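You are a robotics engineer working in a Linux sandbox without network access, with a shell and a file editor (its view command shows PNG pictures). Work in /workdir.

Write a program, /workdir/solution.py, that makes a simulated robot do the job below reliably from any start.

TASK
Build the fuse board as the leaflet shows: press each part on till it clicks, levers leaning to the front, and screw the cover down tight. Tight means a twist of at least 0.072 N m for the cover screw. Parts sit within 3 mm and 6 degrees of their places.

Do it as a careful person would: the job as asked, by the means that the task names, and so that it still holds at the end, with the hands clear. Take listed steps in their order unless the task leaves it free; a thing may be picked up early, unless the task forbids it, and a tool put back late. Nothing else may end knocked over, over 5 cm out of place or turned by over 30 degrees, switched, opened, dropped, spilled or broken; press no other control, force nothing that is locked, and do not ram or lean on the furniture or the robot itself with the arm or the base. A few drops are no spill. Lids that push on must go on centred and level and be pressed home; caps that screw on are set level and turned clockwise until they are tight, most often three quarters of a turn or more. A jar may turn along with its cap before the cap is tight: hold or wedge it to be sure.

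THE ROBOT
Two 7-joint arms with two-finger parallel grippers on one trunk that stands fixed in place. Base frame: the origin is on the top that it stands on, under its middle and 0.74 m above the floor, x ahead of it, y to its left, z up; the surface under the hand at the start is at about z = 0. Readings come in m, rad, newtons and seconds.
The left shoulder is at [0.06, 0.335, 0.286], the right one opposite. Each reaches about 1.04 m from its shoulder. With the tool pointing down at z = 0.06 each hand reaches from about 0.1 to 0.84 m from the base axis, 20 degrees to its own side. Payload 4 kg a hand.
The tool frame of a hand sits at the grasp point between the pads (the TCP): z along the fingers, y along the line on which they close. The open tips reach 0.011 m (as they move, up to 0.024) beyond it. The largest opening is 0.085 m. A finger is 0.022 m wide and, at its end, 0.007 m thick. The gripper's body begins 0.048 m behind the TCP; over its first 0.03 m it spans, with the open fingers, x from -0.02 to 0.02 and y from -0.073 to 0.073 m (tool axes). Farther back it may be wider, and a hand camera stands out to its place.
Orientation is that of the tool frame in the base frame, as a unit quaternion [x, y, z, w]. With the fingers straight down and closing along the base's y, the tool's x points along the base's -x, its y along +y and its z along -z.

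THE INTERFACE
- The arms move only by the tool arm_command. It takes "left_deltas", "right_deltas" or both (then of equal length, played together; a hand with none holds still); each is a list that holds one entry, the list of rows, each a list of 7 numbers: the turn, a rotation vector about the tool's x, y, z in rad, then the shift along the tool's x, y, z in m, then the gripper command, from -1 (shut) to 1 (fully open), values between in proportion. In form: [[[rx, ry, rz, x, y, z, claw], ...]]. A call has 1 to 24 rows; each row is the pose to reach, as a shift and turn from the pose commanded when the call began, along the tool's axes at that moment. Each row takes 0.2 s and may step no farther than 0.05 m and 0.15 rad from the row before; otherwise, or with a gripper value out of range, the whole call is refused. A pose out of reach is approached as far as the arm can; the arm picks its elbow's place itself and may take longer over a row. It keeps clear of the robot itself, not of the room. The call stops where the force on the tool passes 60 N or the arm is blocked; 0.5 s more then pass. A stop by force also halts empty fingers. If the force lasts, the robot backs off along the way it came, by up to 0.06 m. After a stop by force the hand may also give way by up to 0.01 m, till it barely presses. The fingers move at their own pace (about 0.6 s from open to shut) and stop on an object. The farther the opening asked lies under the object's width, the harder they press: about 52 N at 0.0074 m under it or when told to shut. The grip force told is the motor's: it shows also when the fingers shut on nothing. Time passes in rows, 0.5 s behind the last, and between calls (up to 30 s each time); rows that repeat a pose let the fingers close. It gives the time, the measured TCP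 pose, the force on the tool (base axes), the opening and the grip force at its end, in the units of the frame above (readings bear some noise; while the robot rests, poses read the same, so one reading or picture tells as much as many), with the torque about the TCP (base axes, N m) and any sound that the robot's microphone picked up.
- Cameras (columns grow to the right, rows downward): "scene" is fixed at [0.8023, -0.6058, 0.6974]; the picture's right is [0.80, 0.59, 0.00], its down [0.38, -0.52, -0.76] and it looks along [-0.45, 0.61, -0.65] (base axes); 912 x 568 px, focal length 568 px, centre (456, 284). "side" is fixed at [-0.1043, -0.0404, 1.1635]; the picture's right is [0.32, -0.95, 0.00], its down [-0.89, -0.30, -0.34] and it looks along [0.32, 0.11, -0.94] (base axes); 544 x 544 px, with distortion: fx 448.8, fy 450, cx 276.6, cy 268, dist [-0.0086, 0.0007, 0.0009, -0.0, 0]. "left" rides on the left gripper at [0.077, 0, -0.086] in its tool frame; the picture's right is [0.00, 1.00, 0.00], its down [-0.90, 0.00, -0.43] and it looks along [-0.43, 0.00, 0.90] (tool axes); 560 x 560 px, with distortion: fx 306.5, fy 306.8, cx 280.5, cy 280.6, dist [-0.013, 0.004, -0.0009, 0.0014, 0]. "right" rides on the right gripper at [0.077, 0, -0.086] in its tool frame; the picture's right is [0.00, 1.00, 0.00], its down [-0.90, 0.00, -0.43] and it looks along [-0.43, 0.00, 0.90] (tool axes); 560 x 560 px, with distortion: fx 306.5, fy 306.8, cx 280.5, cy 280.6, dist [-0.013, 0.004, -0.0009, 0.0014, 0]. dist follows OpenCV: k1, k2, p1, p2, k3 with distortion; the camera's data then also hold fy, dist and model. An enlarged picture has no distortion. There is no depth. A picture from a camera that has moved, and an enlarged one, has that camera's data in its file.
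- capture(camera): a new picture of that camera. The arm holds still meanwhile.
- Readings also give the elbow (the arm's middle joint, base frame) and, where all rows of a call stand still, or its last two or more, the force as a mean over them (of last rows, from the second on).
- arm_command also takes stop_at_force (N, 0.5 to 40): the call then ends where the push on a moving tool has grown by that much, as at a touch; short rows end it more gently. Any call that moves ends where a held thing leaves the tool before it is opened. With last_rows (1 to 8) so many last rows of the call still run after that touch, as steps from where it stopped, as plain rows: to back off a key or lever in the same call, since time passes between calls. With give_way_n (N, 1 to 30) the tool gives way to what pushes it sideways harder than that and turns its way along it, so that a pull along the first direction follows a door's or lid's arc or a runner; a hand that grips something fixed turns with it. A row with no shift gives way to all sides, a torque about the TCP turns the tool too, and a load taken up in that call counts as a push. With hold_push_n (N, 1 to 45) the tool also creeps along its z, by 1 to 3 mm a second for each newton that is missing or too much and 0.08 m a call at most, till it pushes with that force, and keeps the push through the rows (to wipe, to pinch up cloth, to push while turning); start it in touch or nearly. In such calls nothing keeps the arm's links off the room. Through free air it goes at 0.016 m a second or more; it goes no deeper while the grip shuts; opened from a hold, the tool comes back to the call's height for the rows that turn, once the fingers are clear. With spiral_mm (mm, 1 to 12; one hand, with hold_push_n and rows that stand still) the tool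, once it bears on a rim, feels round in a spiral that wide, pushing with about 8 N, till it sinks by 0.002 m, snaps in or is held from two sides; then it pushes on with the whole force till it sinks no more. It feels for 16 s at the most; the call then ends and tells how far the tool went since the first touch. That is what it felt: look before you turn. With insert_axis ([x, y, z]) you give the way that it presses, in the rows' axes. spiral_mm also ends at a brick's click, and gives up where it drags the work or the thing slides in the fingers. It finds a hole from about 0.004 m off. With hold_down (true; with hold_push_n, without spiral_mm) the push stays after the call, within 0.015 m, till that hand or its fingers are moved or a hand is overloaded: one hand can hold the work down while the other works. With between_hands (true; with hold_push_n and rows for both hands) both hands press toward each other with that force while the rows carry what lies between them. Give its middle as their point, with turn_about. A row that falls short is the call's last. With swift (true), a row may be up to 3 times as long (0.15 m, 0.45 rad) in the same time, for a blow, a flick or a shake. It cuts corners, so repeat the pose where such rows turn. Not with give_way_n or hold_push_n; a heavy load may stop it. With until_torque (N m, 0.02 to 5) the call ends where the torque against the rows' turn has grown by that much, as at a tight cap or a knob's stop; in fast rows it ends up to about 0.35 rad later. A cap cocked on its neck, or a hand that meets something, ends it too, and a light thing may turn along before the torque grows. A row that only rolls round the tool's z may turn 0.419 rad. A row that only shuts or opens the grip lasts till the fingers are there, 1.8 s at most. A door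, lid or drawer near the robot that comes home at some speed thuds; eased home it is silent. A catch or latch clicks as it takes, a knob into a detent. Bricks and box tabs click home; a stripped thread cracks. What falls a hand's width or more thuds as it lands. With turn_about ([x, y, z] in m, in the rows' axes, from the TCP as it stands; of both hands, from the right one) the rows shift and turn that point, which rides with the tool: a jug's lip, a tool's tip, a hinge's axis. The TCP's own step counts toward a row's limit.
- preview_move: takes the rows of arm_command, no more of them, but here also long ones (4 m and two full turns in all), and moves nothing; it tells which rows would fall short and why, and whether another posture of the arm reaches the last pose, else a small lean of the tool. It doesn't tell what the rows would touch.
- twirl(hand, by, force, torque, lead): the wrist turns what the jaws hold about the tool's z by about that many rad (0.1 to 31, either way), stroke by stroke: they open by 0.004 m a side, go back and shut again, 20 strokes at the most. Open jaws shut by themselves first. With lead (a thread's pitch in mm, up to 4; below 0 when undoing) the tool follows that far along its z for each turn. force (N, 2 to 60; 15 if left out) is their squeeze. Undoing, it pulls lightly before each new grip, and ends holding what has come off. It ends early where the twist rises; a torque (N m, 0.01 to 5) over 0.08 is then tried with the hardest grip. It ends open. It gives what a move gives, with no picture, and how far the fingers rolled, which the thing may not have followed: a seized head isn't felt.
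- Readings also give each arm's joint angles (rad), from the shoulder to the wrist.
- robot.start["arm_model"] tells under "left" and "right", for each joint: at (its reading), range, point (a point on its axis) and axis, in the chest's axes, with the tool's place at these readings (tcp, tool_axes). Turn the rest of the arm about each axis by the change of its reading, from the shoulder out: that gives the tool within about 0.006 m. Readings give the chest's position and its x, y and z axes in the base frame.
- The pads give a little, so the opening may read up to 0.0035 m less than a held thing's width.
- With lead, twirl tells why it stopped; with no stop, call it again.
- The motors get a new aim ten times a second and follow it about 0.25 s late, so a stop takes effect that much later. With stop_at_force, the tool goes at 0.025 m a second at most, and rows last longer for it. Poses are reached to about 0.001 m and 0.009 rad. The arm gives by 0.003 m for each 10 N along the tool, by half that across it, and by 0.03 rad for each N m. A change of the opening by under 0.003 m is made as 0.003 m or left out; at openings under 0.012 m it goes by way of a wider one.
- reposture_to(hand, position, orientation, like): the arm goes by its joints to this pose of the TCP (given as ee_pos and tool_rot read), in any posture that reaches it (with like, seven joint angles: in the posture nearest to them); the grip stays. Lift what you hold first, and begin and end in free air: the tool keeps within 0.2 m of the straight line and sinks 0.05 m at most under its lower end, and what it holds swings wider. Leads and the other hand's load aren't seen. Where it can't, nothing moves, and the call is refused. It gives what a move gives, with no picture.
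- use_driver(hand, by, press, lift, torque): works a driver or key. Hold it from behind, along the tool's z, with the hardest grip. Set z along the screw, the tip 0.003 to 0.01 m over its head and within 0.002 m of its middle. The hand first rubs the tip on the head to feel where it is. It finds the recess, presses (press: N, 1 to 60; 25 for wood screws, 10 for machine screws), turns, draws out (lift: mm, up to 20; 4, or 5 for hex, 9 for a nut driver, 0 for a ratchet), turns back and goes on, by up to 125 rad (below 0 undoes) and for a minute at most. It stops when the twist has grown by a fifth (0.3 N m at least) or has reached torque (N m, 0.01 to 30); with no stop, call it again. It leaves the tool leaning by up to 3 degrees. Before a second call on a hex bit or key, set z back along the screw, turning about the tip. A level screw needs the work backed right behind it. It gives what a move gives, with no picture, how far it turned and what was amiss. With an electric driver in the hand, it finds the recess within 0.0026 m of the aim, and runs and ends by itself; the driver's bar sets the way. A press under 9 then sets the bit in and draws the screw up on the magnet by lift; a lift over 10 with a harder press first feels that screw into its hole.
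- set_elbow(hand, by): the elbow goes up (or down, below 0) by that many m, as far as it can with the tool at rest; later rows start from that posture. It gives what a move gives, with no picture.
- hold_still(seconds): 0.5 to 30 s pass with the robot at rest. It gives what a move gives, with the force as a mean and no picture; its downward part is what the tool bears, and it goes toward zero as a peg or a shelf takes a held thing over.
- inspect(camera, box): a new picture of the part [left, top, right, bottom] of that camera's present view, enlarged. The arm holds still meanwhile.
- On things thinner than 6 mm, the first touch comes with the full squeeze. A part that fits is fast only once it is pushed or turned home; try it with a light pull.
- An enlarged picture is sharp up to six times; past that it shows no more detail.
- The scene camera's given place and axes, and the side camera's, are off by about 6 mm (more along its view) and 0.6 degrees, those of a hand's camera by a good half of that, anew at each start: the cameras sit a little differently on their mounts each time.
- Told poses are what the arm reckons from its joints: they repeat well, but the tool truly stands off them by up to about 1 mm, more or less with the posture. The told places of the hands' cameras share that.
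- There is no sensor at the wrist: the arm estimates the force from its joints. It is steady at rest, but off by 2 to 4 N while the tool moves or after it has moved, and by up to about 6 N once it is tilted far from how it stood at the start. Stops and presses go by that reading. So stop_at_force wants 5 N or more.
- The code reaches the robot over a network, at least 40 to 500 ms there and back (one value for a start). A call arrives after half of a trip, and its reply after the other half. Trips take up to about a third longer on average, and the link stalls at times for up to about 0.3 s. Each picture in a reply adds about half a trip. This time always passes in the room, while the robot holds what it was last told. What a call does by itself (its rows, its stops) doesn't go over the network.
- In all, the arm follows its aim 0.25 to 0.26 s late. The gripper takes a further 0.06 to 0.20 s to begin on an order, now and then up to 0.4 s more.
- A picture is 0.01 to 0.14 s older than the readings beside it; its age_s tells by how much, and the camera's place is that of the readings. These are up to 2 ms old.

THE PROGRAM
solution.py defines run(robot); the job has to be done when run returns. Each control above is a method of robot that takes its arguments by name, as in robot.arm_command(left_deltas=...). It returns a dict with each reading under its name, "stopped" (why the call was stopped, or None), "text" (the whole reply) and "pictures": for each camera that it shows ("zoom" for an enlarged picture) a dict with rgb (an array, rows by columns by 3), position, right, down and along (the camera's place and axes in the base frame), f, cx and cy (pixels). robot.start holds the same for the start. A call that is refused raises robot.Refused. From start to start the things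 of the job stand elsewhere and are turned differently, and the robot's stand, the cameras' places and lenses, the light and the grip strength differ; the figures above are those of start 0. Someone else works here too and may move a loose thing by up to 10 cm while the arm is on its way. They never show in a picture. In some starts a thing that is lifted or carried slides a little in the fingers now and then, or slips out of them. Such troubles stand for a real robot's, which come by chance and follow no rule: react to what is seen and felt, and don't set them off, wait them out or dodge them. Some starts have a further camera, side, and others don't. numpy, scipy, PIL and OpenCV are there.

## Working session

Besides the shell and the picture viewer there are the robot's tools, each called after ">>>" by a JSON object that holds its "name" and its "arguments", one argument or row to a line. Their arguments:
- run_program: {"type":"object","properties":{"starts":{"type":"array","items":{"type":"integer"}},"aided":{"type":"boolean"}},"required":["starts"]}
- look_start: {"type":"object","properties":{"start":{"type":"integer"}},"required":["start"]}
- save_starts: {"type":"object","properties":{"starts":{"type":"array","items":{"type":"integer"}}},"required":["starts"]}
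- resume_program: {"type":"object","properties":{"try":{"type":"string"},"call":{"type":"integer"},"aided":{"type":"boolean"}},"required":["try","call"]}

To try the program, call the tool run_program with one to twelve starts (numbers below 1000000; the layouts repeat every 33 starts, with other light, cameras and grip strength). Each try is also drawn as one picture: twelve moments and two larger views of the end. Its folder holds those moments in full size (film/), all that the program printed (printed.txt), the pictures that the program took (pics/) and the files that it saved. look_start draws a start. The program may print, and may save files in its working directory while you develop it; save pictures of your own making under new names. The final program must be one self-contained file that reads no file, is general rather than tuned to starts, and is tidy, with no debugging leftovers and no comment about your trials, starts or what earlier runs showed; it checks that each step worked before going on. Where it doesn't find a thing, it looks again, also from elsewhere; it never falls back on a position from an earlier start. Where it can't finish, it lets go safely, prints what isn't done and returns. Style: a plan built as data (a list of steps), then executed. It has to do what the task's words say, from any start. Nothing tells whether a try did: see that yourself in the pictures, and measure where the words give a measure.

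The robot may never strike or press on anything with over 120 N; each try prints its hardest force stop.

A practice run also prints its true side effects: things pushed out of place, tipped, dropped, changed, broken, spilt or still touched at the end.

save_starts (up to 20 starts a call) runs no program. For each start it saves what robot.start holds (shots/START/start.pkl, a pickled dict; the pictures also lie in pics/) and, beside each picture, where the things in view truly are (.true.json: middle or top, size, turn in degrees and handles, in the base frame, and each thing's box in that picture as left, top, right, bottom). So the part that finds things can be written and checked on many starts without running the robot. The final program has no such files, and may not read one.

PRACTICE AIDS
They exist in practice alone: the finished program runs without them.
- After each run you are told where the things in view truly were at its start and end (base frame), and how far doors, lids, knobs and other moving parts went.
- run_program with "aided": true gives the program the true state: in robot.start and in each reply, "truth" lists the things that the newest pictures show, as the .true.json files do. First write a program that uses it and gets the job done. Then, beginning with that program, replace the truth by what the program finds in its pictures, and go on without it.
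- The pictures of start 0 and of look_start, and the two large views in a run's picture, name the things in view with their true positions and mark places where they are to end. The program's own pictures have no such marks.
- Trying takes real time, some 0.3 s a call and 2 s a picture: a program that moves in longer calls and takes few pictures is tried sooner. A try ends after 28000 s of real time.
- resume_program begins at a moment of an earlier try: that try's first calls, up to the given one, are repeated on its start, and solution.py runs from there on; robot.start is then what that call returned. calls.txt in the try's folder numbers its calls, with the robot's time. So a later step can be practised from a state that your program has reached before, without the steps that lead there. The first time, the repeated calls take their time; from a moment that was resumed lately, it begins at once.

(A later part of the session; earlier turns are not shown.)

```bash
cd /workdir; cat tmp/cfg.txt; wc -l src/*.py; ls runs | tail -12
```

```text
dict(until=1)
   215 src/a_geometry.py
   118 src/b_chain.py
   108 src/c_shapes.py
    43 src/c_shapes_robot.py
   155 src/d_vision.py
   165 src/d_vision_search.py
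   119 src/e_things.py
   154 src/f_arm.py
   342 src/g_planner.py
    90 src/h_pilot.py
   254 src/i_scout.py
   219 src/j_hands.py
   284 src/k_fitter.py
    60 src/z_plan.py
  2326 total
050_start208
050_start209
051_start204
051_start300
051_start301
051_start302
051_start303
051_start304
051_start305
051_start306
051_start307
051_start308
```

```bash
cd /workdir; cat src/i_scout.py
```

```text
# ---------------------------------------------------------------- looking

BOARD_TOP = 465                     # mm: how high the board at the back of the bench may be
WIDE_VIEWS = [                      # arm, camera's place, what it looks at, heading in degrees
    (1, (0.35, -0.11, 0.572), (0.28, -0.1, 0), 15), (1, (0.47, -0.22, 0.59), (0.5, -0.22, 0), 10),
    (1, (0.37, -0.41, 0.572), (0.3, -0.38, 0), -15), (0, (0.36, 0.52, 0.572), (0.28, 0.53, 0), 25),
    (0, (0.46, 0.42, 0.59), (0.48, 0.42, 0), 10), (0, (0.35, 0.16, 0.572), (0.28, 0.15, 0), -20),
    (0, (0.55, 0.08, 0.6), (0.78, 0, 0), -20)]
FOUND = 0.33                        # the grade from which a sighting counts
TRUST = 0.08                        # by how much a new idea of a thing's pose has to beat the old one, or an odd way up a usual one
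RAW_SPREAD = np.array([8 * MM, 8 * MM, 8 * MM, 0.02, 0.02, 0.04])       # the errors of a view before calibration
VIEW_SPREAD = np.array([1.5 * MM, 1.5 * MM, MM, 0.004, 0.004, 0.006])   # and after it
GRIP_SPREAD = np.array([3 * MM, 0.8 * MM, 3 * MM, 0.012, 0.1, 0.012])
PLACE_SPREAD = np.array([2 * MM, 1.5 * MM, 2 * MM, 0.015, 0.03, 0.015])


class Scout:
    """Keeps the poses of the things up to date from the hands' pictures."""

    def __init__(self, planner, pilot):
        self.planner, self.pilot, self.box = planner, pilot, planner.box

    def look(self, arm, at=None, span=0.0):
        """A view from an arm's camera; enlarged to span around a point, if one is given."""
        robot = [body for each in self.planner.arms for body in each.bodies()] + [(shape, np.eye(4)) for shape in mast_shapes()]
        return View(arm.picture(at, span), arm.pose @ arm.camera, arm.mount, robot)

    def vacant(self, thing, at, *without):
        """Whether a thing at a pose would be clear of all else that is known."""
        others = [(shape.envelope, T) for shape, T in self.planner.bodies(thing, *without)]
        return thing.shape.clearance(at[None], others, SNUG)[0] > -3.5 * MM

    def note(self, thing, seen):
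        thing.pose, thing.seen = seen.pose, seen
        for other in self.planner.things:
            if other.nest and other.nest[0] is thing:
                other.pose = seen.pose @ other.nest[1]

    def find(self, things, areas, views, fallen=True):
        """Searches areas (view, middle, span) for things and gives each its best sighting that is vacant. Tells those found."""
        sightings, bodies = [], self.planner.bodies(*things)
        for view, middle, span in areas:
            plans = cache(partial(Plan, view, middle=middle, span=span, bodies=bodies))
            for thing in things:
                for way_up, template in enumerate(thing.templates[:None if fallen else len(thing.rests)]):
                    known = [(thing.pose, TRUST)] if thing.pose is not None and thing.template_at(thing.pose) is template else []
                    for guess, trust in known + [(guess, 0) for guess in plans(template.cell).search(template, 8 if thing.small else 3)]:
                        gaps = (gap(guess, seen.pose) for _, seen, other in sightings if other is thing)
                        if self.vacant(thing, guess, *things) and not any(far < 2 * template.cell and angle < 0.12 for far, angle in gaps):
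                            familiar = thing.pose is not None and np.linalg.norm(apply(guess, thing.shape.middle) - thing.middle) < 0.012
                            seen = examine(template, guess, views, bodies, 2 * template.cell, familiar)
                            sightings.append((seen.grade + trust - TRUST * (way_up >= len(thing.rests)), seen, thing))
        missing = list(things)
        for _, seen, thing in sorted(sightings, key=lambda entry: -entry[0]):
            if thing in missing and seen.grade > FOUND and self.vacant(thing, seen.pose, *missing):
                self.note(thing, seen)
                missing.remove(thing)
        return [thing for thing in things if thing not in missing]

    def refine(self, thing, views):
        """Fits a thing that has been found more closely, and checks which way round it is."""
        bodies = self.planner.bodies(thing)
        seen = examine(thing.seen.template, thing.pose, views, bodies)
        if template := thing.template_at(turned := thing.reversed(seen.pose)):
            strict = partial(examine, views=views, bodies=bodies, familiar=False)
            if strict(template, turned).grade > strict(seen.template, seen.pose).grade + TRUST:
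                seen = examine(template, turned, views, bodies)
        if seen.grade > FOUND:
            self.note(thing, seen)
        return seen

    def sight(self, thing, view, spread, reaches, aside=(0,)):
        """A fixed thing as one view shows it, with all the errors of that view: the best of the fits that start so many mm aside."""
        starts, bodies = [nudge(thing.pose, step) for step in steps(x=aside, y=aside)], self.planner.bodies(thing)
        return max((fit(thing.shape, start, [view], start, spread, reaches, bodies) for start in starts), key=lambda seen: seen.support)

    def calibrate(self, views):
        """Finds how the cameras truly sit on the hands, from (arm, view) of the box."""
        for reaches, aside in (((10, 6, 3, 2), (0, -8, 8)), ((3, 2, 1), (0, -3, 3)), ((2, 1), (0,))):
            fits = [(arm, view, self.sight(self.box, view, RAW_SPREAD, np.array(reaches) * MM, aside)) for arm, view in views
                    if view.shows(apply(self.box.pose, self.box.shape.vertices)).mean() > 0.6]
            sightings = [(arm.side, view.told, inv(view.pose) @ seen.pose, seen.doubt) for arm, view, seen in fits if seen.support > 0.45]
            self.box.pose = calibrate(self.box.pose, sightings, {arm.side: arm.mount for arm in self.planner.arms})

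    def fence(self, floor, *solids):
        """Keeps the hands above a floor, and away from the mast and from solids in the frame of the box."""
        self.planner.floor = floor
        self.planner.fixtures = [(shape, np.eye(4)) for shape in mast_shapes()] + [(Shape([solid]), self.box.pose) for solid in solids]

    def sweep(self):
        """Looks over the bench from high up, and finds the box. Gives (arm, view, what it looks at) for each picture."""
        arms, shots, boxes = self.planner.arms, [], []
        for arm in arms:
            arm.claw = FULL_OPENING
            arm.rise(max(BOARD_TOP * MM + 0.035 - arm.pose[2, 3], 0))
        self.fence(BOARD_TOP * MM - 0.01)
        for index, eye, target, heading in WIDE_VIEWS:
            if self.pilot.travel(arms[index], eye_pose(eye, target, heading * DEG)):
                shots.append((arms[index], view := self.look(arms[index]), np.array(target)))
                if self.find([self.box], [(view, np.array(target), 0.32)], [view]):
                    boxes.append(self.box.seen)
        if not boxes:
            raise Snag("the box isn't found")
        self.note(self.box, max(boxes, key=lambda seen: seen.grade * seen.shown))
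        return shots

    def circle(self):
        """Looks at the box closely with each hand, from several sides. Gives (arm, view) for each picture."""
        shots = []
        for arm, angle in itertools.product(self.planner.arms, (-85, 85, 0)):
            bearing = math.atan2(*(self.box.middle - arm.chain.shoulder)[1::-1])
            if self.pilot.overlook([arm], self.box.middle, 0.25, bearing + (angle + np.array([0, -15, 15])) * DEG):
                shots.append((arm, self.look(arm)))
        return shots

    def survey(self):
        """Calibrates the cameras on the box, finds all things, and fences off the board behind them and the wall at their side."""
        planner, shots = self.planner, self.sweep()
        self.fence(0.11, board := block("", both(1500), (420, 620), (0, BOARD_TOP)), block("", both(350), (190, 420), (0, 280)))
        self.calibrate(close := [shot[:2] for shot in shots] + self.circle())
        behind = apply(self.box.pose, (0, 0.32, 0.1))
        if arm := self.pilot.overlook(planner.arms, behind, 0.52):
            shots.append((arm, self.look(arm), behind))
        self.fence(0.3, board)
        views, areas = [view for _, view, *_ in close + shots[-1:]], [(view, target, 0.32) for _, view, target in shots]
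        wanted = [thing for thing in planner.things if thing is not self.box and thing.rests]
        leaflet, *others = sorted(wanted, key=lambda thing: -thing.shape.radius)
        if not self.find([leaflet], [(view, behind, 0.18) for view, *_ in areas[-4:]], views):
            self.search(leaflet, behind)
        for group in (others[:1], others[1:]):
            self.find(group, areas, views, fallen=False)
        points = np.vstack([apply(thing.pose, (thing.bulk or thing.shape).vertices) for thing in planner.things if thing.pose is not None])
        points = apply(inv(self.box.pose), np.vstack([points, np.zeros(3), *(0.75 * arm.chain.shoulder for arm in planner.arms)]))
        planner.bench = ConvexHull(apply(self.box.pose, grid(*zip(points.min(0), points.max(0))))[:, :2]).equations
        left = points[:, 0].min() / MM - 150
        self.fence(0.0, board, block("", (left - 300, left), both(1500), (0, 1500)))
        for thing in others:
            if thing.pose is None:
                self.search(thing)
            else:
                self.refine(thing, views)

    def confirm(self, arm, thing, view):
        """Whether a thing that has just been found holds good in a second picture: an enlarged one if it is small, else one from aslant."""
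        middle, radius, views = thing.middle, thing.shape.radius, [view]
        if thing.small:
            views = [self.look(arm, middle, 0.04)]
        elif self.pilot.aim([arm], middle, 0.2 + 1.2 * radius, [(sight, abs(sight @ thing.pose[:3, 1])) for sight in sight_lines(35, 8)]):
            views.append(self.look(arm))
        thing.pose = None
        return bool(self.find([thing], [(each, middle, radius + 0.012) for each in views], views)) and thing.seen.grade > 1.3 * FOUND

    def spy(self, thing, place):
        """Whether a lost thing is found around a place. The hands keep high enough to pass over it."""
        planner, floor = self.planner, self.planner.floor
        planner.floor, found = max(floor, 0.09), False
        with suppress(Snag):
            if arm := self.pilot.overlook([arm for arm in planner.arms if not arm.load], place, 0.28 + 1.2 * thing.shape.radius):
                self.review(view := self.look(arm), thing)
                found = self.find([thing], [(view, place, 0.22)], [view]) and self.confirm(arm, thing, view)
        planner.floor, thing.pose = floor, thing.pose if found else None
        return found

    def search(self, thing, start=None):
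        """Looks for a thing from many places, first near to start or to where it was last."""
        if start is None:
            known = [each.middle for each in self.planner.things if each.pose is not None]
            start = np.median(known, axis=0) if thing.pose is None else thing.middle
        nest, thing.pose, thing.nest = thing.nest, None, None
        places, bench = grid(*(np.arange(low, high, 0.2) for low, high in BENCH.T), [0.02]), self.planner.bench
        if bench is not None:
            places = places[(places[:, :2] @ bench[:, :2].T + bench[:, 2]).max(1) < 0.12]
        places = places[np.argsort(np.linalg.norm(places - start, axis=1))]
        if any(self.spy(thing, place) for place in [start * (1, 1, 0) + 0.02 * Z, *places]):
            return
        if not (nest and self.stands(thing, nest[0].pose @ nest[1])):
            raise Stuck(f"the {thing.name} can't be found")
        thing.nest = nest

    def stands(self, thing, at, arm=None):
        """Whether a small thing is seen to stand at a pose: by an arm from where that is, or else from other sides."""
        idle = [each for each in self.planner.arms if not each.load]
        others = (self.pilot.overlook(idle, apply(at, thing.shape.middle), 0.22, headings) for headings in ALL_ROUND.reshape(3, -1))
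        thing.pose = at
        for error, support in (self.centre(arm, thing.shape, at) for arm in itertools.chain([arm], others) if arm):
            if support > 0.45 and np.linalg.norm(error[:3, 3]) < 4 * MM:
                return True
        thing.pose = None
        return False

    def review(self, view, *without):
        """Checks the loose things that a view shows, and follows those that have been moved."""
        for thing in self.planner.things:
            if thing.loose and thing.pose is not None and thing.seen and thing not in without and view.shows(thing.middle[None])[0]:
                here = examine(thing.seen.template, thing.pose, [view], self.planner.bodies(thing))
                if here.shown > 0.7 and here.grade < 0.7 * FOUND:
                    before = thing.seen
                    if self.find([thing], [(view, thing.middle, 0.13)], [view]) and thing.seen.grade < 1.5 * FOUND:
                        self.note(thing, before)

    def respot(self, arm, thing):
        """Looks anew at a thing on the bench, or at one that stands on another. Tells whether it is in the picture."""
        view = self.look(arm)
        self.review(view, thing)
        if thing.seen:
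            found = bool(self.find([thing], [(view, thing.middle, 0.12)], [view]))
            return found and (self.confirm(arm, thing, view) if thing.small else self.refine(thing, [view]).shown > 0.4)
        if thing.nest:
            self.refine(thing.nest[0], [view])
            view = self.look(arm, thing.middle, 0.04)
        seen = self.sight(thing, view, VIEW_SPREAD * (1, 1, 0, 0, 0, 0), (2 * MM, MM, MM / 2))
        thing.pose = seen.pose
        return seen.support > 0.35

    def centre(self, arm, shape, at):
        """Finds a small round thing at a known height. Gives its shift from a pose, and how well the view bears that out."""
        view = self.look(arm, apply(at, shape.middle), 0.03)
        seen = best_fit(shape, at, [view], pose(at[:3, 3]), np.array([1.5, 1.5, 0, 0, 0, 0]) * MM, steps(x=(-2, 0, 2), y=(-2, 0, 2)), ())
        return seen.pose @ inv(at), seen.support

    def sense_load(self, arm, view):
        """Finds how a held thing sits between the pads. Tells how well the view bears that out."""
        thing = arm.load
        settle = partial(best_fit, thing.shape, thing.pose, [view], arm.pads, GRIP_SPREAD, bodies=self.planner.bodies(thing))
        seen = settle(steps())
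        for enough, slides, pitches in ((0.76, (-5, 0, 5), (0,)), (0.58, range(-14, 15, 7), range(-24, 25, 12))):
            if seen.support < enough and (slid := settle(steps(x=slides, z=slides, pitch=pitches))).support > seen.support + 0.12:
                seen = slid
        kept, turned = (fit(thing.shape, at, [view], arm.pads, GRIP_SPREAD / 3, (1.5 * MM, MM), self.planner.bodies(thing))
                        for at in (seen.pose, thing.reversed(seen.pose)))
        if max(seen.support, kept.support) + 0.06 < turned.support > 0.66:
            seen = turned
        arm.hold(thing, replace(arm.grip, pose=inv(seen.pose) @ arm.pose))
        return seen.support

    def anchor(self, view, thing):
        """Shifts a view so that a fixed thing shows where it is known to be. Gives the shift; None if too little of it shows."""
        seen = self.sight(thing, view, VIEW_SPREAD, (4 * MM, 2 * MM, MM, MM / 2))
        if seen.support < 0.4 or np.linalg.det(seen.doubt) > np.prod(VIEW_SPREAD ** 2) / 500:
            return None
        view.told = (error := thing.pose @ inv(seen.pose)) @ view.told
        return error

    def gauge(self, holder, views, anchor):
        """Fits a held thing as views show it against a fixed one. The first view is the holder's."""
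        thing, errors = holder.load, [self.anchor(view, anchor) for view in views]
        own = np.eye(4) if errors[0] is None else errors[0]
        seen = best_fit(thing.shape, own @ thing.pose, [view for view, error in zip(views, errors) if error is not None], own @ holder.pads,
                        PLACE_SPREAD, [*steps(x=(0, -3, 3)), *steps(z=(-3, 3))], self.planner.bodies(thing))
        if own is errors[0]:
            holder.hold(thing, replace(holder.grip, pose=inv(seen.pose) @ own @ holder.pose))
        return seen
```

```bash
cd /workdir; cat src/d_vision.py src/d_vision_search.py
```

```text
# ---------------------------------------------------------------- pictures, and fitting shapes to them

EDGE_SLOPE = 0.04
SIZE_SPREAD = 0.4 * MM              # by how much a thing may be larger or smaller than its shape
MOUNT_SPREAD = np.array([2.5 * MM, 2.5 * MM, 4 * MM, 0.005, 0.005, 0.005])
ARM_SPREAD = np.array([0.4 * MM, 0.4 * MM, 0.4 * MM, 0.003, 0.003, 0.002])


def in_sight(eye, points, bodies):
    """Which points none of the bodies hides from eye."""
    seen = np.ones(len(points), bool)
    for shape, T in bodies:
        if seen.any():
            local = apply(inv(T), np.vstack([eye, points[seen]]))
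            seen[seen] = (1 - shape.cast(local[0], local[1:])[0]) * np.linalg.norm(local[1:] - local[0], axis=1) < 1.5 * MM
    return seen


class View:
    """A picture from a hand's camera. The camera's mount is shared, so that a better one corrects old views too."""

    def __init__(self, picture, told, mount, robot=()):
        self.picture, self.told, self.mount, self.robot = picture, told, mount, robot
        self.focal = np.array([picture["f"], picture.get("fy", picture["f"])])
        self.centre = np.array([picture["cx"], picture["cy"]]) - 0.5
        self.size = np.array(picture["rgb"].shape[1::-1])

    @cached_property
    def shade(self):
        return np.log(cv2.GaussianBlur(self.picture["rgb"].astype(np.float32), (0, 0), 0.7) + 12)

    @property
    def pose(self):
        return nudge(self.told, self.mount)

    @cached_property
    def tints(self):
        return tints(self)

    def project(self, points):
        local = apply(inv(self.pose), points)
        flat = np.clip(local[..., :2] / np.maximum(local[..., 2:], 1e-3), -1.6, 1.6)
        k1, k2, p1, p2, _ = self.picture.get("dist", np.zeros(5))
        square = (flat ** 2).sum(-1, keepdims=True)
        flat = flat * (1 + k1 * square + k2 * square ** 2 + 2 * (flat @ (p2, p1))[..., None]) + square * (p2, p1)
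        return self.centre + self.focal * flat

    def grain(self, point):
        """The width of a pixel at a point."""
        return np.linalg.norm(point - self.told[:3, 3]) / self.focal[0]

    def shows(self, points, bodies=()):
        """Which points are in the picture and hidden neither by the robot nor by the given bodies."""
        uv = self.project(points)
        seen = ((uv > 3) & (uv < self.size - 4)).all(-1)
        seen[seen] = in_sight(self.pose[:3, 3], points[seen], (*self.robot, *bodies))
        return seen

    @staticmethod
    def read(image, uv):
        uv = uv.astype(np.float32)
        return cv2.remap(image, uv[..., 0], uv[..., 1], cv2.INTER_LINEAR, borderMode=cv2.BORDER_REPLICATE)

    def edges(self, shape, T, reach, bodies):
        """For points on the shape's outline: how a motion moves them across it, and the edges that lie within reach."""
        grain = self.grain(apply(T, shape.middle))
        points, along, weight = shape.outline(apply(inv(T), self.pose[:3, 3]), max(5 * grain, shape.radius / 40))
        points, along = apply(T, points), along @ T[:3, :3].T
        seen = self.shows(points, bodies)
        if seen.sum() < 8:
            return None
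        points, along = points[seen], along[seen]
        uv = self.project(points)
        motion = (self.project(points[:, None] + 1e-4 * np.eye(3)) - uv[:, None]) / 1e-4
        tangent = unit(np.einsum("ij,ijk->ik", along, motion))
        normal = tangent[:, ::-1] * (-1, 1)
        ticks = np.arange(-(far := math.ceil(max(reach / grain, 1.5) + 1)), far + 0.1, 0.5)
        across = uv[:, None] + ticks[:, None] * normal[:, None]
        profile = sum(self.read(self.shade, across + k * tangent[:, None]) for k in (-1.5, 0, 1.5)) / 3
        slope = np.linalg.norm(profile[:, 2:] - profile[:, :-2], axis=2)
        before, here, after = slope[:, :-2], slope[:, 1:-1], slope[:, 2:]
        peak = (here > before) & (here >= after)
        places = ticks[2:-2] + np.where(peak, 0.25 * (before - after) / np.minimum(before - 2 * here + after, -1e-9), 0)
        strengths = peak * here ** 2 / (here ** 2 + EDGE_SLOPE ** 2)
        return points, np.einsum("ijk,ik->ij", motion, normal), places, strengths, weight[seen], np.full(len(uv), grain)


@dataclass
class Fit:
    pose: np.ndarray
    support: float = 0.0            # the share of the outline that has an edge under it
    doubt: np.ndarray = None        # the covariance of the shift and turn in the frame of the fit


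def fit(shape, guess, views, frame, spread, reaches, bodies=()):
    """Moves a shape till its outline lies on the edges in the views. spread: how far it may shift and turn in frame."""
    move, result = np.zeros(6), Fit(guess, 0.0, np.diag(np.square(spread)))
    for reach in reaches:
        found = [e for view in views if (e := view.edges(shape, result.pose, reach, bodies))]
        if not found:
            return Fit(result.pose, 0.0, result.doubt)
        width = max(e[2].shape[1] for e in found)
        points, across, weight, grain = (np.concatenate([e[i] for e in found]) for i in (0, 1, 4, 5))
        places, strengths = (np.vstack([np.pad(e[i], ((0, 0), (0, width - e[i].shape[1]))) for e in found]) for i in (2, 3))
        swell = (across * (points - apply(result.pose, shape.middle))).sum(1) * SIZE_SPREAD / shape.radius
        moved = nudge(frame, move * spread)
        across = across @ moved[:3, :3]
        J = np.column_stack([np.hstack([across, np.cross(apply(inv(moved), points), across)]) * spread, swell])
        step = np.zeros(7)
        for share in (0.6, 0.5, 0.4, 0.3, 0.25, 0.2, 0.15, 0.1, 0.1):
            blur = np.maximum(share * reach / grain, 0.7)
            misses = places - (J @ step)[:, None]
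            pulls = strengths * np.exp(-0.5 * (misses / blur[:, None]) ** 2)
            scale = 0.25 * weight / (pulls.sum(1) + 0.15) / blur ** 2
            stiffness = J.T @ (J * (scale * pulls.sum(1))[:, None]) + np.eye(7)
            step += np.linalg.solve(stiffness, J.T @ (scale * (pulls * misses).sum(1)) - np.append(move, 0) - step)
        move += step[:6]
        tolerance = np.maximum(0.8, 0.3 * MM / grain)[:, None]
        result = Fit(nudge(frame, move * spread) @ inv(frame) @ guess,
                     np.average((strengths * np.exp(-0.5 * (misses / tolerance) ** 2)).max(1), weights=weight),
                     np.linalg.inv(stiffness)[:6, :6] * np.outer(spread, spread))
    return result


def best_fit(shape, guess, views, frame, spread, starts, bodies):
    """The best of several fits, each of which starts a step (shift and turn in frame) away from the guess."""
    frames = [nudge(frame, step) for step in starts]
    fits = [fit(shape, moved @ inv(frame) @ guess, views, moved, spread, (3 * MM, 1.5 * MM, MM), bodies) for moved in frames]
    return max(fits, key=lambda seen: seen.support - np.dot(gap(guess @ pose(shape.middle), seen.pose @ pose(shape.middle)), (4, 0.1)))


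def steps(x=(0,), y=(0,), z=(0,), pitch=(0,)):
    """All combinations of shifts in mm and of turns about y in degrees."""
    return grid(x, y, z, [0], pitch, [0]) * np.repeat([MM, DEG], 3)


def calibrate(box, sightings, mounts):
    """The place of the box and the cameras' mounts that agree best with all its sightings; mounts are changed in place."""
    def place(x):
        return box @ shift(x[0], x[1]) @ turn(Z * x[2])

    def misses(x):
        guessed = dict(zip(mounts, x[3:].reshape(-1, 6)))
        rows = [(x[3:].reshape(-1, 6) / MOUNT_SPREAD).ravel()]
        for side, told, seen, doubt in sightings:
            error = inv(place(x)) @ nudge(told, guessed[side]) @ seen
            rows.append(np.linalg.solve(np.linalg.cholesky(doubt + np.diag(ARM_SPREAD ** 2)), [*error[:3, 3], *rotvec(error)]))
        return np.concatenate(rows)

    x = least_squares(misses, np.concatenate([np.zeros(3), *mounts.values()]), loss="soft_l1", f_scale=2, x_scale=1e-3).x
    for mount, better in zip(mounts.values(), x[3:].reshape(-1, 6)):
        mount[:] = better
    return place(x)


# ---------------------------------------------------------------- finding things on the bench

WOOD = np.array([0.17, -0.28])
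HUES = {"blue": (-0.3, 0.52), "green": (-0.5, -0.46), "purple": (0.33, 0.55), "red": (0.75, -0.02), "orange": (0.56, -0.56),
        "yellow": (0.17, -0.95), "brass": (0.18, -0.7), "copper": (0.42, -0.48)}
SHADES = {"white": (0, 0, 0.2, 2), "paper": (0.03, -0.04, -0.3, 2), "grey": (0, 0, -0.15, 0.4), "steel": (0.03, -0.05, -0.1, 2),
          "dark": (0.02, -0.02, -2, -0.15), "black": (0.02, -0.02, -3, -0.05), "cream": (0.12, -0.28, 0.25, 2),
          "timber": (0.19, -0.32, 0, 0.5), "glare": (0.02, -0.08, 0.5, 3), "metal": (0.04, -0.08, -3, 3)}
BENCH = np.array([[-0.2, -0.75], [1.2, 0.9]])


def tints(view):
    """For each pixel its hue against a neutral grey, and its brightness against the wood around it."""
    hue, light = view.shade[..., [0, 2]] - view.shade[..., 1:2], view.shade.mean(2)
    wood = np.array([0.2, -0.33])
    for width in (0.09, 0.06, 0.04):
        share = np.exp(-0.5 * ((hue[::4, ::4] - wood) ** 2).sum(2) / width ** 2) * (light[::4, ::4] > 4)
        wood = (np.tensordot(share, hue[::4, ::4], 2) + 50 * wood) / (share.sum() + 50)
    around = [cv2.GaussianBlur(share * weight, (0, 0), 7) + 0.02 * (share * weight).mean() + 1e-6 * guess
              for weight, guess in ((light[::4, ::4], light.mean()), (1, 1))]
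    return np.dstack([hue - wood + WOOD, light - cv2.resize(around[0] / around[1], light.shape[::-1])]).astype(np.float32)


def likeness(tint, colour):
    """How much tints look like a colour, from 0 to 1."""
    if colour in HUES:
        hue = np.float32(HUES[colour])
        strength = np.clip(tint[..., :2] @ (hue / (hue @ hue)), 0.75, 2.5)
        miss = (tint[..., :2] - strength[..., None] * hue) / (0.14 * strength[..., None])
        return np.maximum(np.exp(-0.5 * (miss[..., 0] ** 2 + miss[..., 1] ** 2)), 0.5 * likeness(tint, "glare") if colour == "brass" else 0)
    red, blue, darkest, brightest = SHADES[colour]
    miss = ((tint[..., 0] - red) ** 2 + (tint[..., 1] - blue) ** 2) / 0.11 ** 2
    return np.exp(-0.5 * (miss + ((tint[..., 2] - np.clip(tint[..., 2], darkest, brightest)) / 0.13) ** 2))


def faded(tint, colour):
    """Where glare or shadow may have made a colour into these tints."""
    return tint[..., 2] > 0.1 if colour in HUES else np.linalg.norm(tint[..., :2] - WOOD / 2, axis=-1) < 0.25


class Template:
    """How a shape looks from above in one of its resting poses: spots of colour and bits of edge."""

    def __init__(self, shape, rest, badge):
        self.shape, self.rest, self.badge = shape, rest, badge
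        self.cell = (1 if shape.radius < 0.02 else 2.5 if shape.radius < 0.08 else 4 if shape.radius < 0.2 else 8) * MM
        corners = apply(rest, shape.vertices)
        self.reach = np.linalg.norm(corners[:, :2], axis=1).max()
        ticks = np.arange(-self.reach, self.reach, self.cell / 2)
        eye, targets = apply(inv(rest), Z), apply(inv(rest), grid(ticks, ticks, [0]))
        depth, face = shape.cast(eye, targets)
        self.spots = {}
        for colour in sorted(set(shape.colours[face]) & {*HUES, *SHADES}):
            mask = ((shape.colours[face] == colour) & (shape.planes[face, :3] @ rest[2, :3] > 0.4)).reshape(len(ticks), -1)
            inward = cv2.distanceTransform(mask.astype(np.uint8), cv2.DIST_L2, 3).ravel()
            core = np.flatnonzero(inward >= max(min(2, inward.max()), 0.5))
            if len(core):
                core = np.random.default_rng(0).permutation(core)[:16]
                self.spots[colour] = eye + depth[core, None] * (targets[core] - eye)
        points, along, weight = shape.outline(eye, 2 * self.cell)
        along = along @ rest[:3, :3].T
        weight = np.cumsum(weight * np.linalg.norm(along[:, :2], axis=1))
        picks = np.searchsorted(weight, np.linspace(0, weight[-1], 50)[1:-1])
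        self.rim, self.slant = points[picks], np.arctan2(along[picks, 1], along[picks, 0])

    def tone(self, T, view, bodies, familiar):
        """For each colour, the likeness of the picture at its spots that show. A familiar thing may be in bad light."""
        found = {}
        for colour, spots in self.spots.items():
            seen = view.shows(spots := apply(T, spots), [(self.shape, T), *bodies])
            if seen.any():
                tint = view.read(view.tints, view.project(spots[seen])[None])[0]
                found[colour] = np.maximum(likeness(tint, colour), 0.4 * familiar * faded(tint, colour))
        return found


class Plan:
    """A view redrawn from straight above, for any height over the bench."""

    def __init__(self, view, cell, middle, span, bodies):
        self.view, self.cell, self.layers, self.maps = view, cell, {}, {}
        self.corner, self.size = middle[:2] - span, np.full(2, 4 * math.ceil(span / cell / 2))
        blur = 0.3 * cell / view.grain(middle)
        self.tints, self.shade = (cv2.GaussianBlur(image, (0, 0), blur) for image in (view.tints, view.shade))
        self.vacant = self.spread(lambda points: np.all([shape.beyond(apply(inv(T), points)) > 0 for shape, T in bodies]
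                                                        + [np.ones(len(points))], axis=0), 5 * MM) > 0.5

    def spread(self, function, height):
        """A smooth function of points, over the whole plan."""
        ticks = (np.arange(self.size[0] // 4) * 4 + 1.5) * self.cell
        values = function(grid(self.corner[0] + ticks, self.corner[1] + ticks, [height]))
        return cv2.resize(values.reshape(len(ticks), len(ticks), -1).astype(np.float32), None, fx=4, fy=4)

    def layer(self, level):
        if level not in self.layers:
            uv, seen = (self.spread(function, level * self.cell) for function in (self.view.project, self.view.shows))
            shade = self.view.read(self.shade, uv)
            dx, dy = (cv2.Sobel(shade, -1, *order, scale=1 / 8) for order in ((0, 1), (1, 0)))
            xx, yy, xy = (cv2.transform(a * b, np.ones((1, 3))) for a, b in ((dx, dx), (dy, dy), (dx, dy)))
            total = xx + yy + 4 * EDGE_SLOPE ** 2
            self.layers[level] = self.view.read(self.tints, uv), (yy - xx) / total, -2 * xy / total, seen > 0.9
        return self.layers[level]

    def evidence(self, level, feature, border):
        """A map, from 0 to 255, for a colour or for edges of one slant, given in eighths of a half turn."""
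        if (key := (level, feature, border)) not in self.maps:
            tint, straight, skew, seen = self.layer(level)
            value = likeness(tint, feature) if isinstance(feature, str) else \
                straight * math.cos(feature * math.pi / 4) + skew * math.sin(feature * math.pi / 4)
            self.maps[key] = np.pad((255 * np.where(seen, value, 0.25)).astype(np.int16), border, constant_values=64)
        return self.maps[key]

    def search(self, template, count):
        """The likeliest poses of a template."""
        border = 16 * math.ceil(template.reach / self.cell / 16 + 0.1)
        yaws = np.linspace(0, 2 * math.pi, 4 * math.ceil(template.reach / self.cell * 0.8), endpoint=False)

        def total(points, features, T):
            cells = np.round(apply(T, points) / self.cell).astype(int)
            added = np.zeros(self.size, np.int16)
            for (i, j, level), feature in zip(cells, features):
                added += self.evidence(level, feature, border)[border + i:, border + j:][:self.size[0], :self.size[1]]
            return added * np.float32(1 / 255 / len(cells))

        scores = []
        for yaw in yaws:
            T = turn(Z * yaw) @ template.rest
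            colour = sum(total(spots, itertools.repeat(colour), T) for colour, spots in template.spots.items())
            slants = np.round((template.slant + yaw) * 8 / math.pi).astype(int) % 8
            scores.append(colour / len(template.spots) + 1.5 * total(template.rim, slants, T))
        scores, poses, clear = np.array(scores) * self.vacant, [], max(3, int(0.3 * template.reach / self.cell))
        for _ in range(count):
            k, i, j = np.unravel_index(scores.argmax(), scores.shape)
            if scores[k, i, j] < 0.75:
                break
            poses.append(shift(*self.corner + self.cell * np.array([i, j])) @ turn(Z * yaws[k]) @ template.rest)
            scores[np.abs(wrap(yaws - yaws[k])) < 0.6, max(i - clear, 0):i + clear + 1, max(j - clear, 0):j + clear + 1] = 0
        return poses


@dataclass
class Sighting:
    grade: float
    pose: np.ndarray
    template: Template
    shown: float


def examine(template, guess, views, bodies, reach=3 * MM, familiar=True):
    """Fits a thing that rests on the bench to the views that show it, and grades how well they bear it out."""
    middle = apply(guess, template.shape.middle)
    shown = [view.shows(apply(guess, template.rim[::3]), bodies).mean() for view in views]
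    ranks = np.argsort([-share ** 2 / view.grain(middle) for share, view in zip(shown, views)])[:3]
    views = [views[i] for i in ranks if shown[i] > max(0.2, 0.6 * max(shown))]
    spread = np.array([reach, reach, 0, 0, 0, reach / template.shape.radius])
    result = fit(template.shape, guess, views, pose(middle), spread, (reach, reach / 2), bodies)
    tones = [template.tone(result.pose, view, bodies, familiar) for view in views]
    means = {colour: np.concatenate(values).mean() + 0.03
             for colour in template.spots if (values := [each[colour] for each in tones if colour in each])}
    tone = math.prod(means.values()) ** (1 / len(means)) if means else 0.0
    if template.badge in template.spots:
        tone *= math.sqrt(means.get(template.badge, 0.6 if familiar else 0.1))
    return Sighting(result.support * math.sqrt(tone), result.pose, template, max(shown))
```

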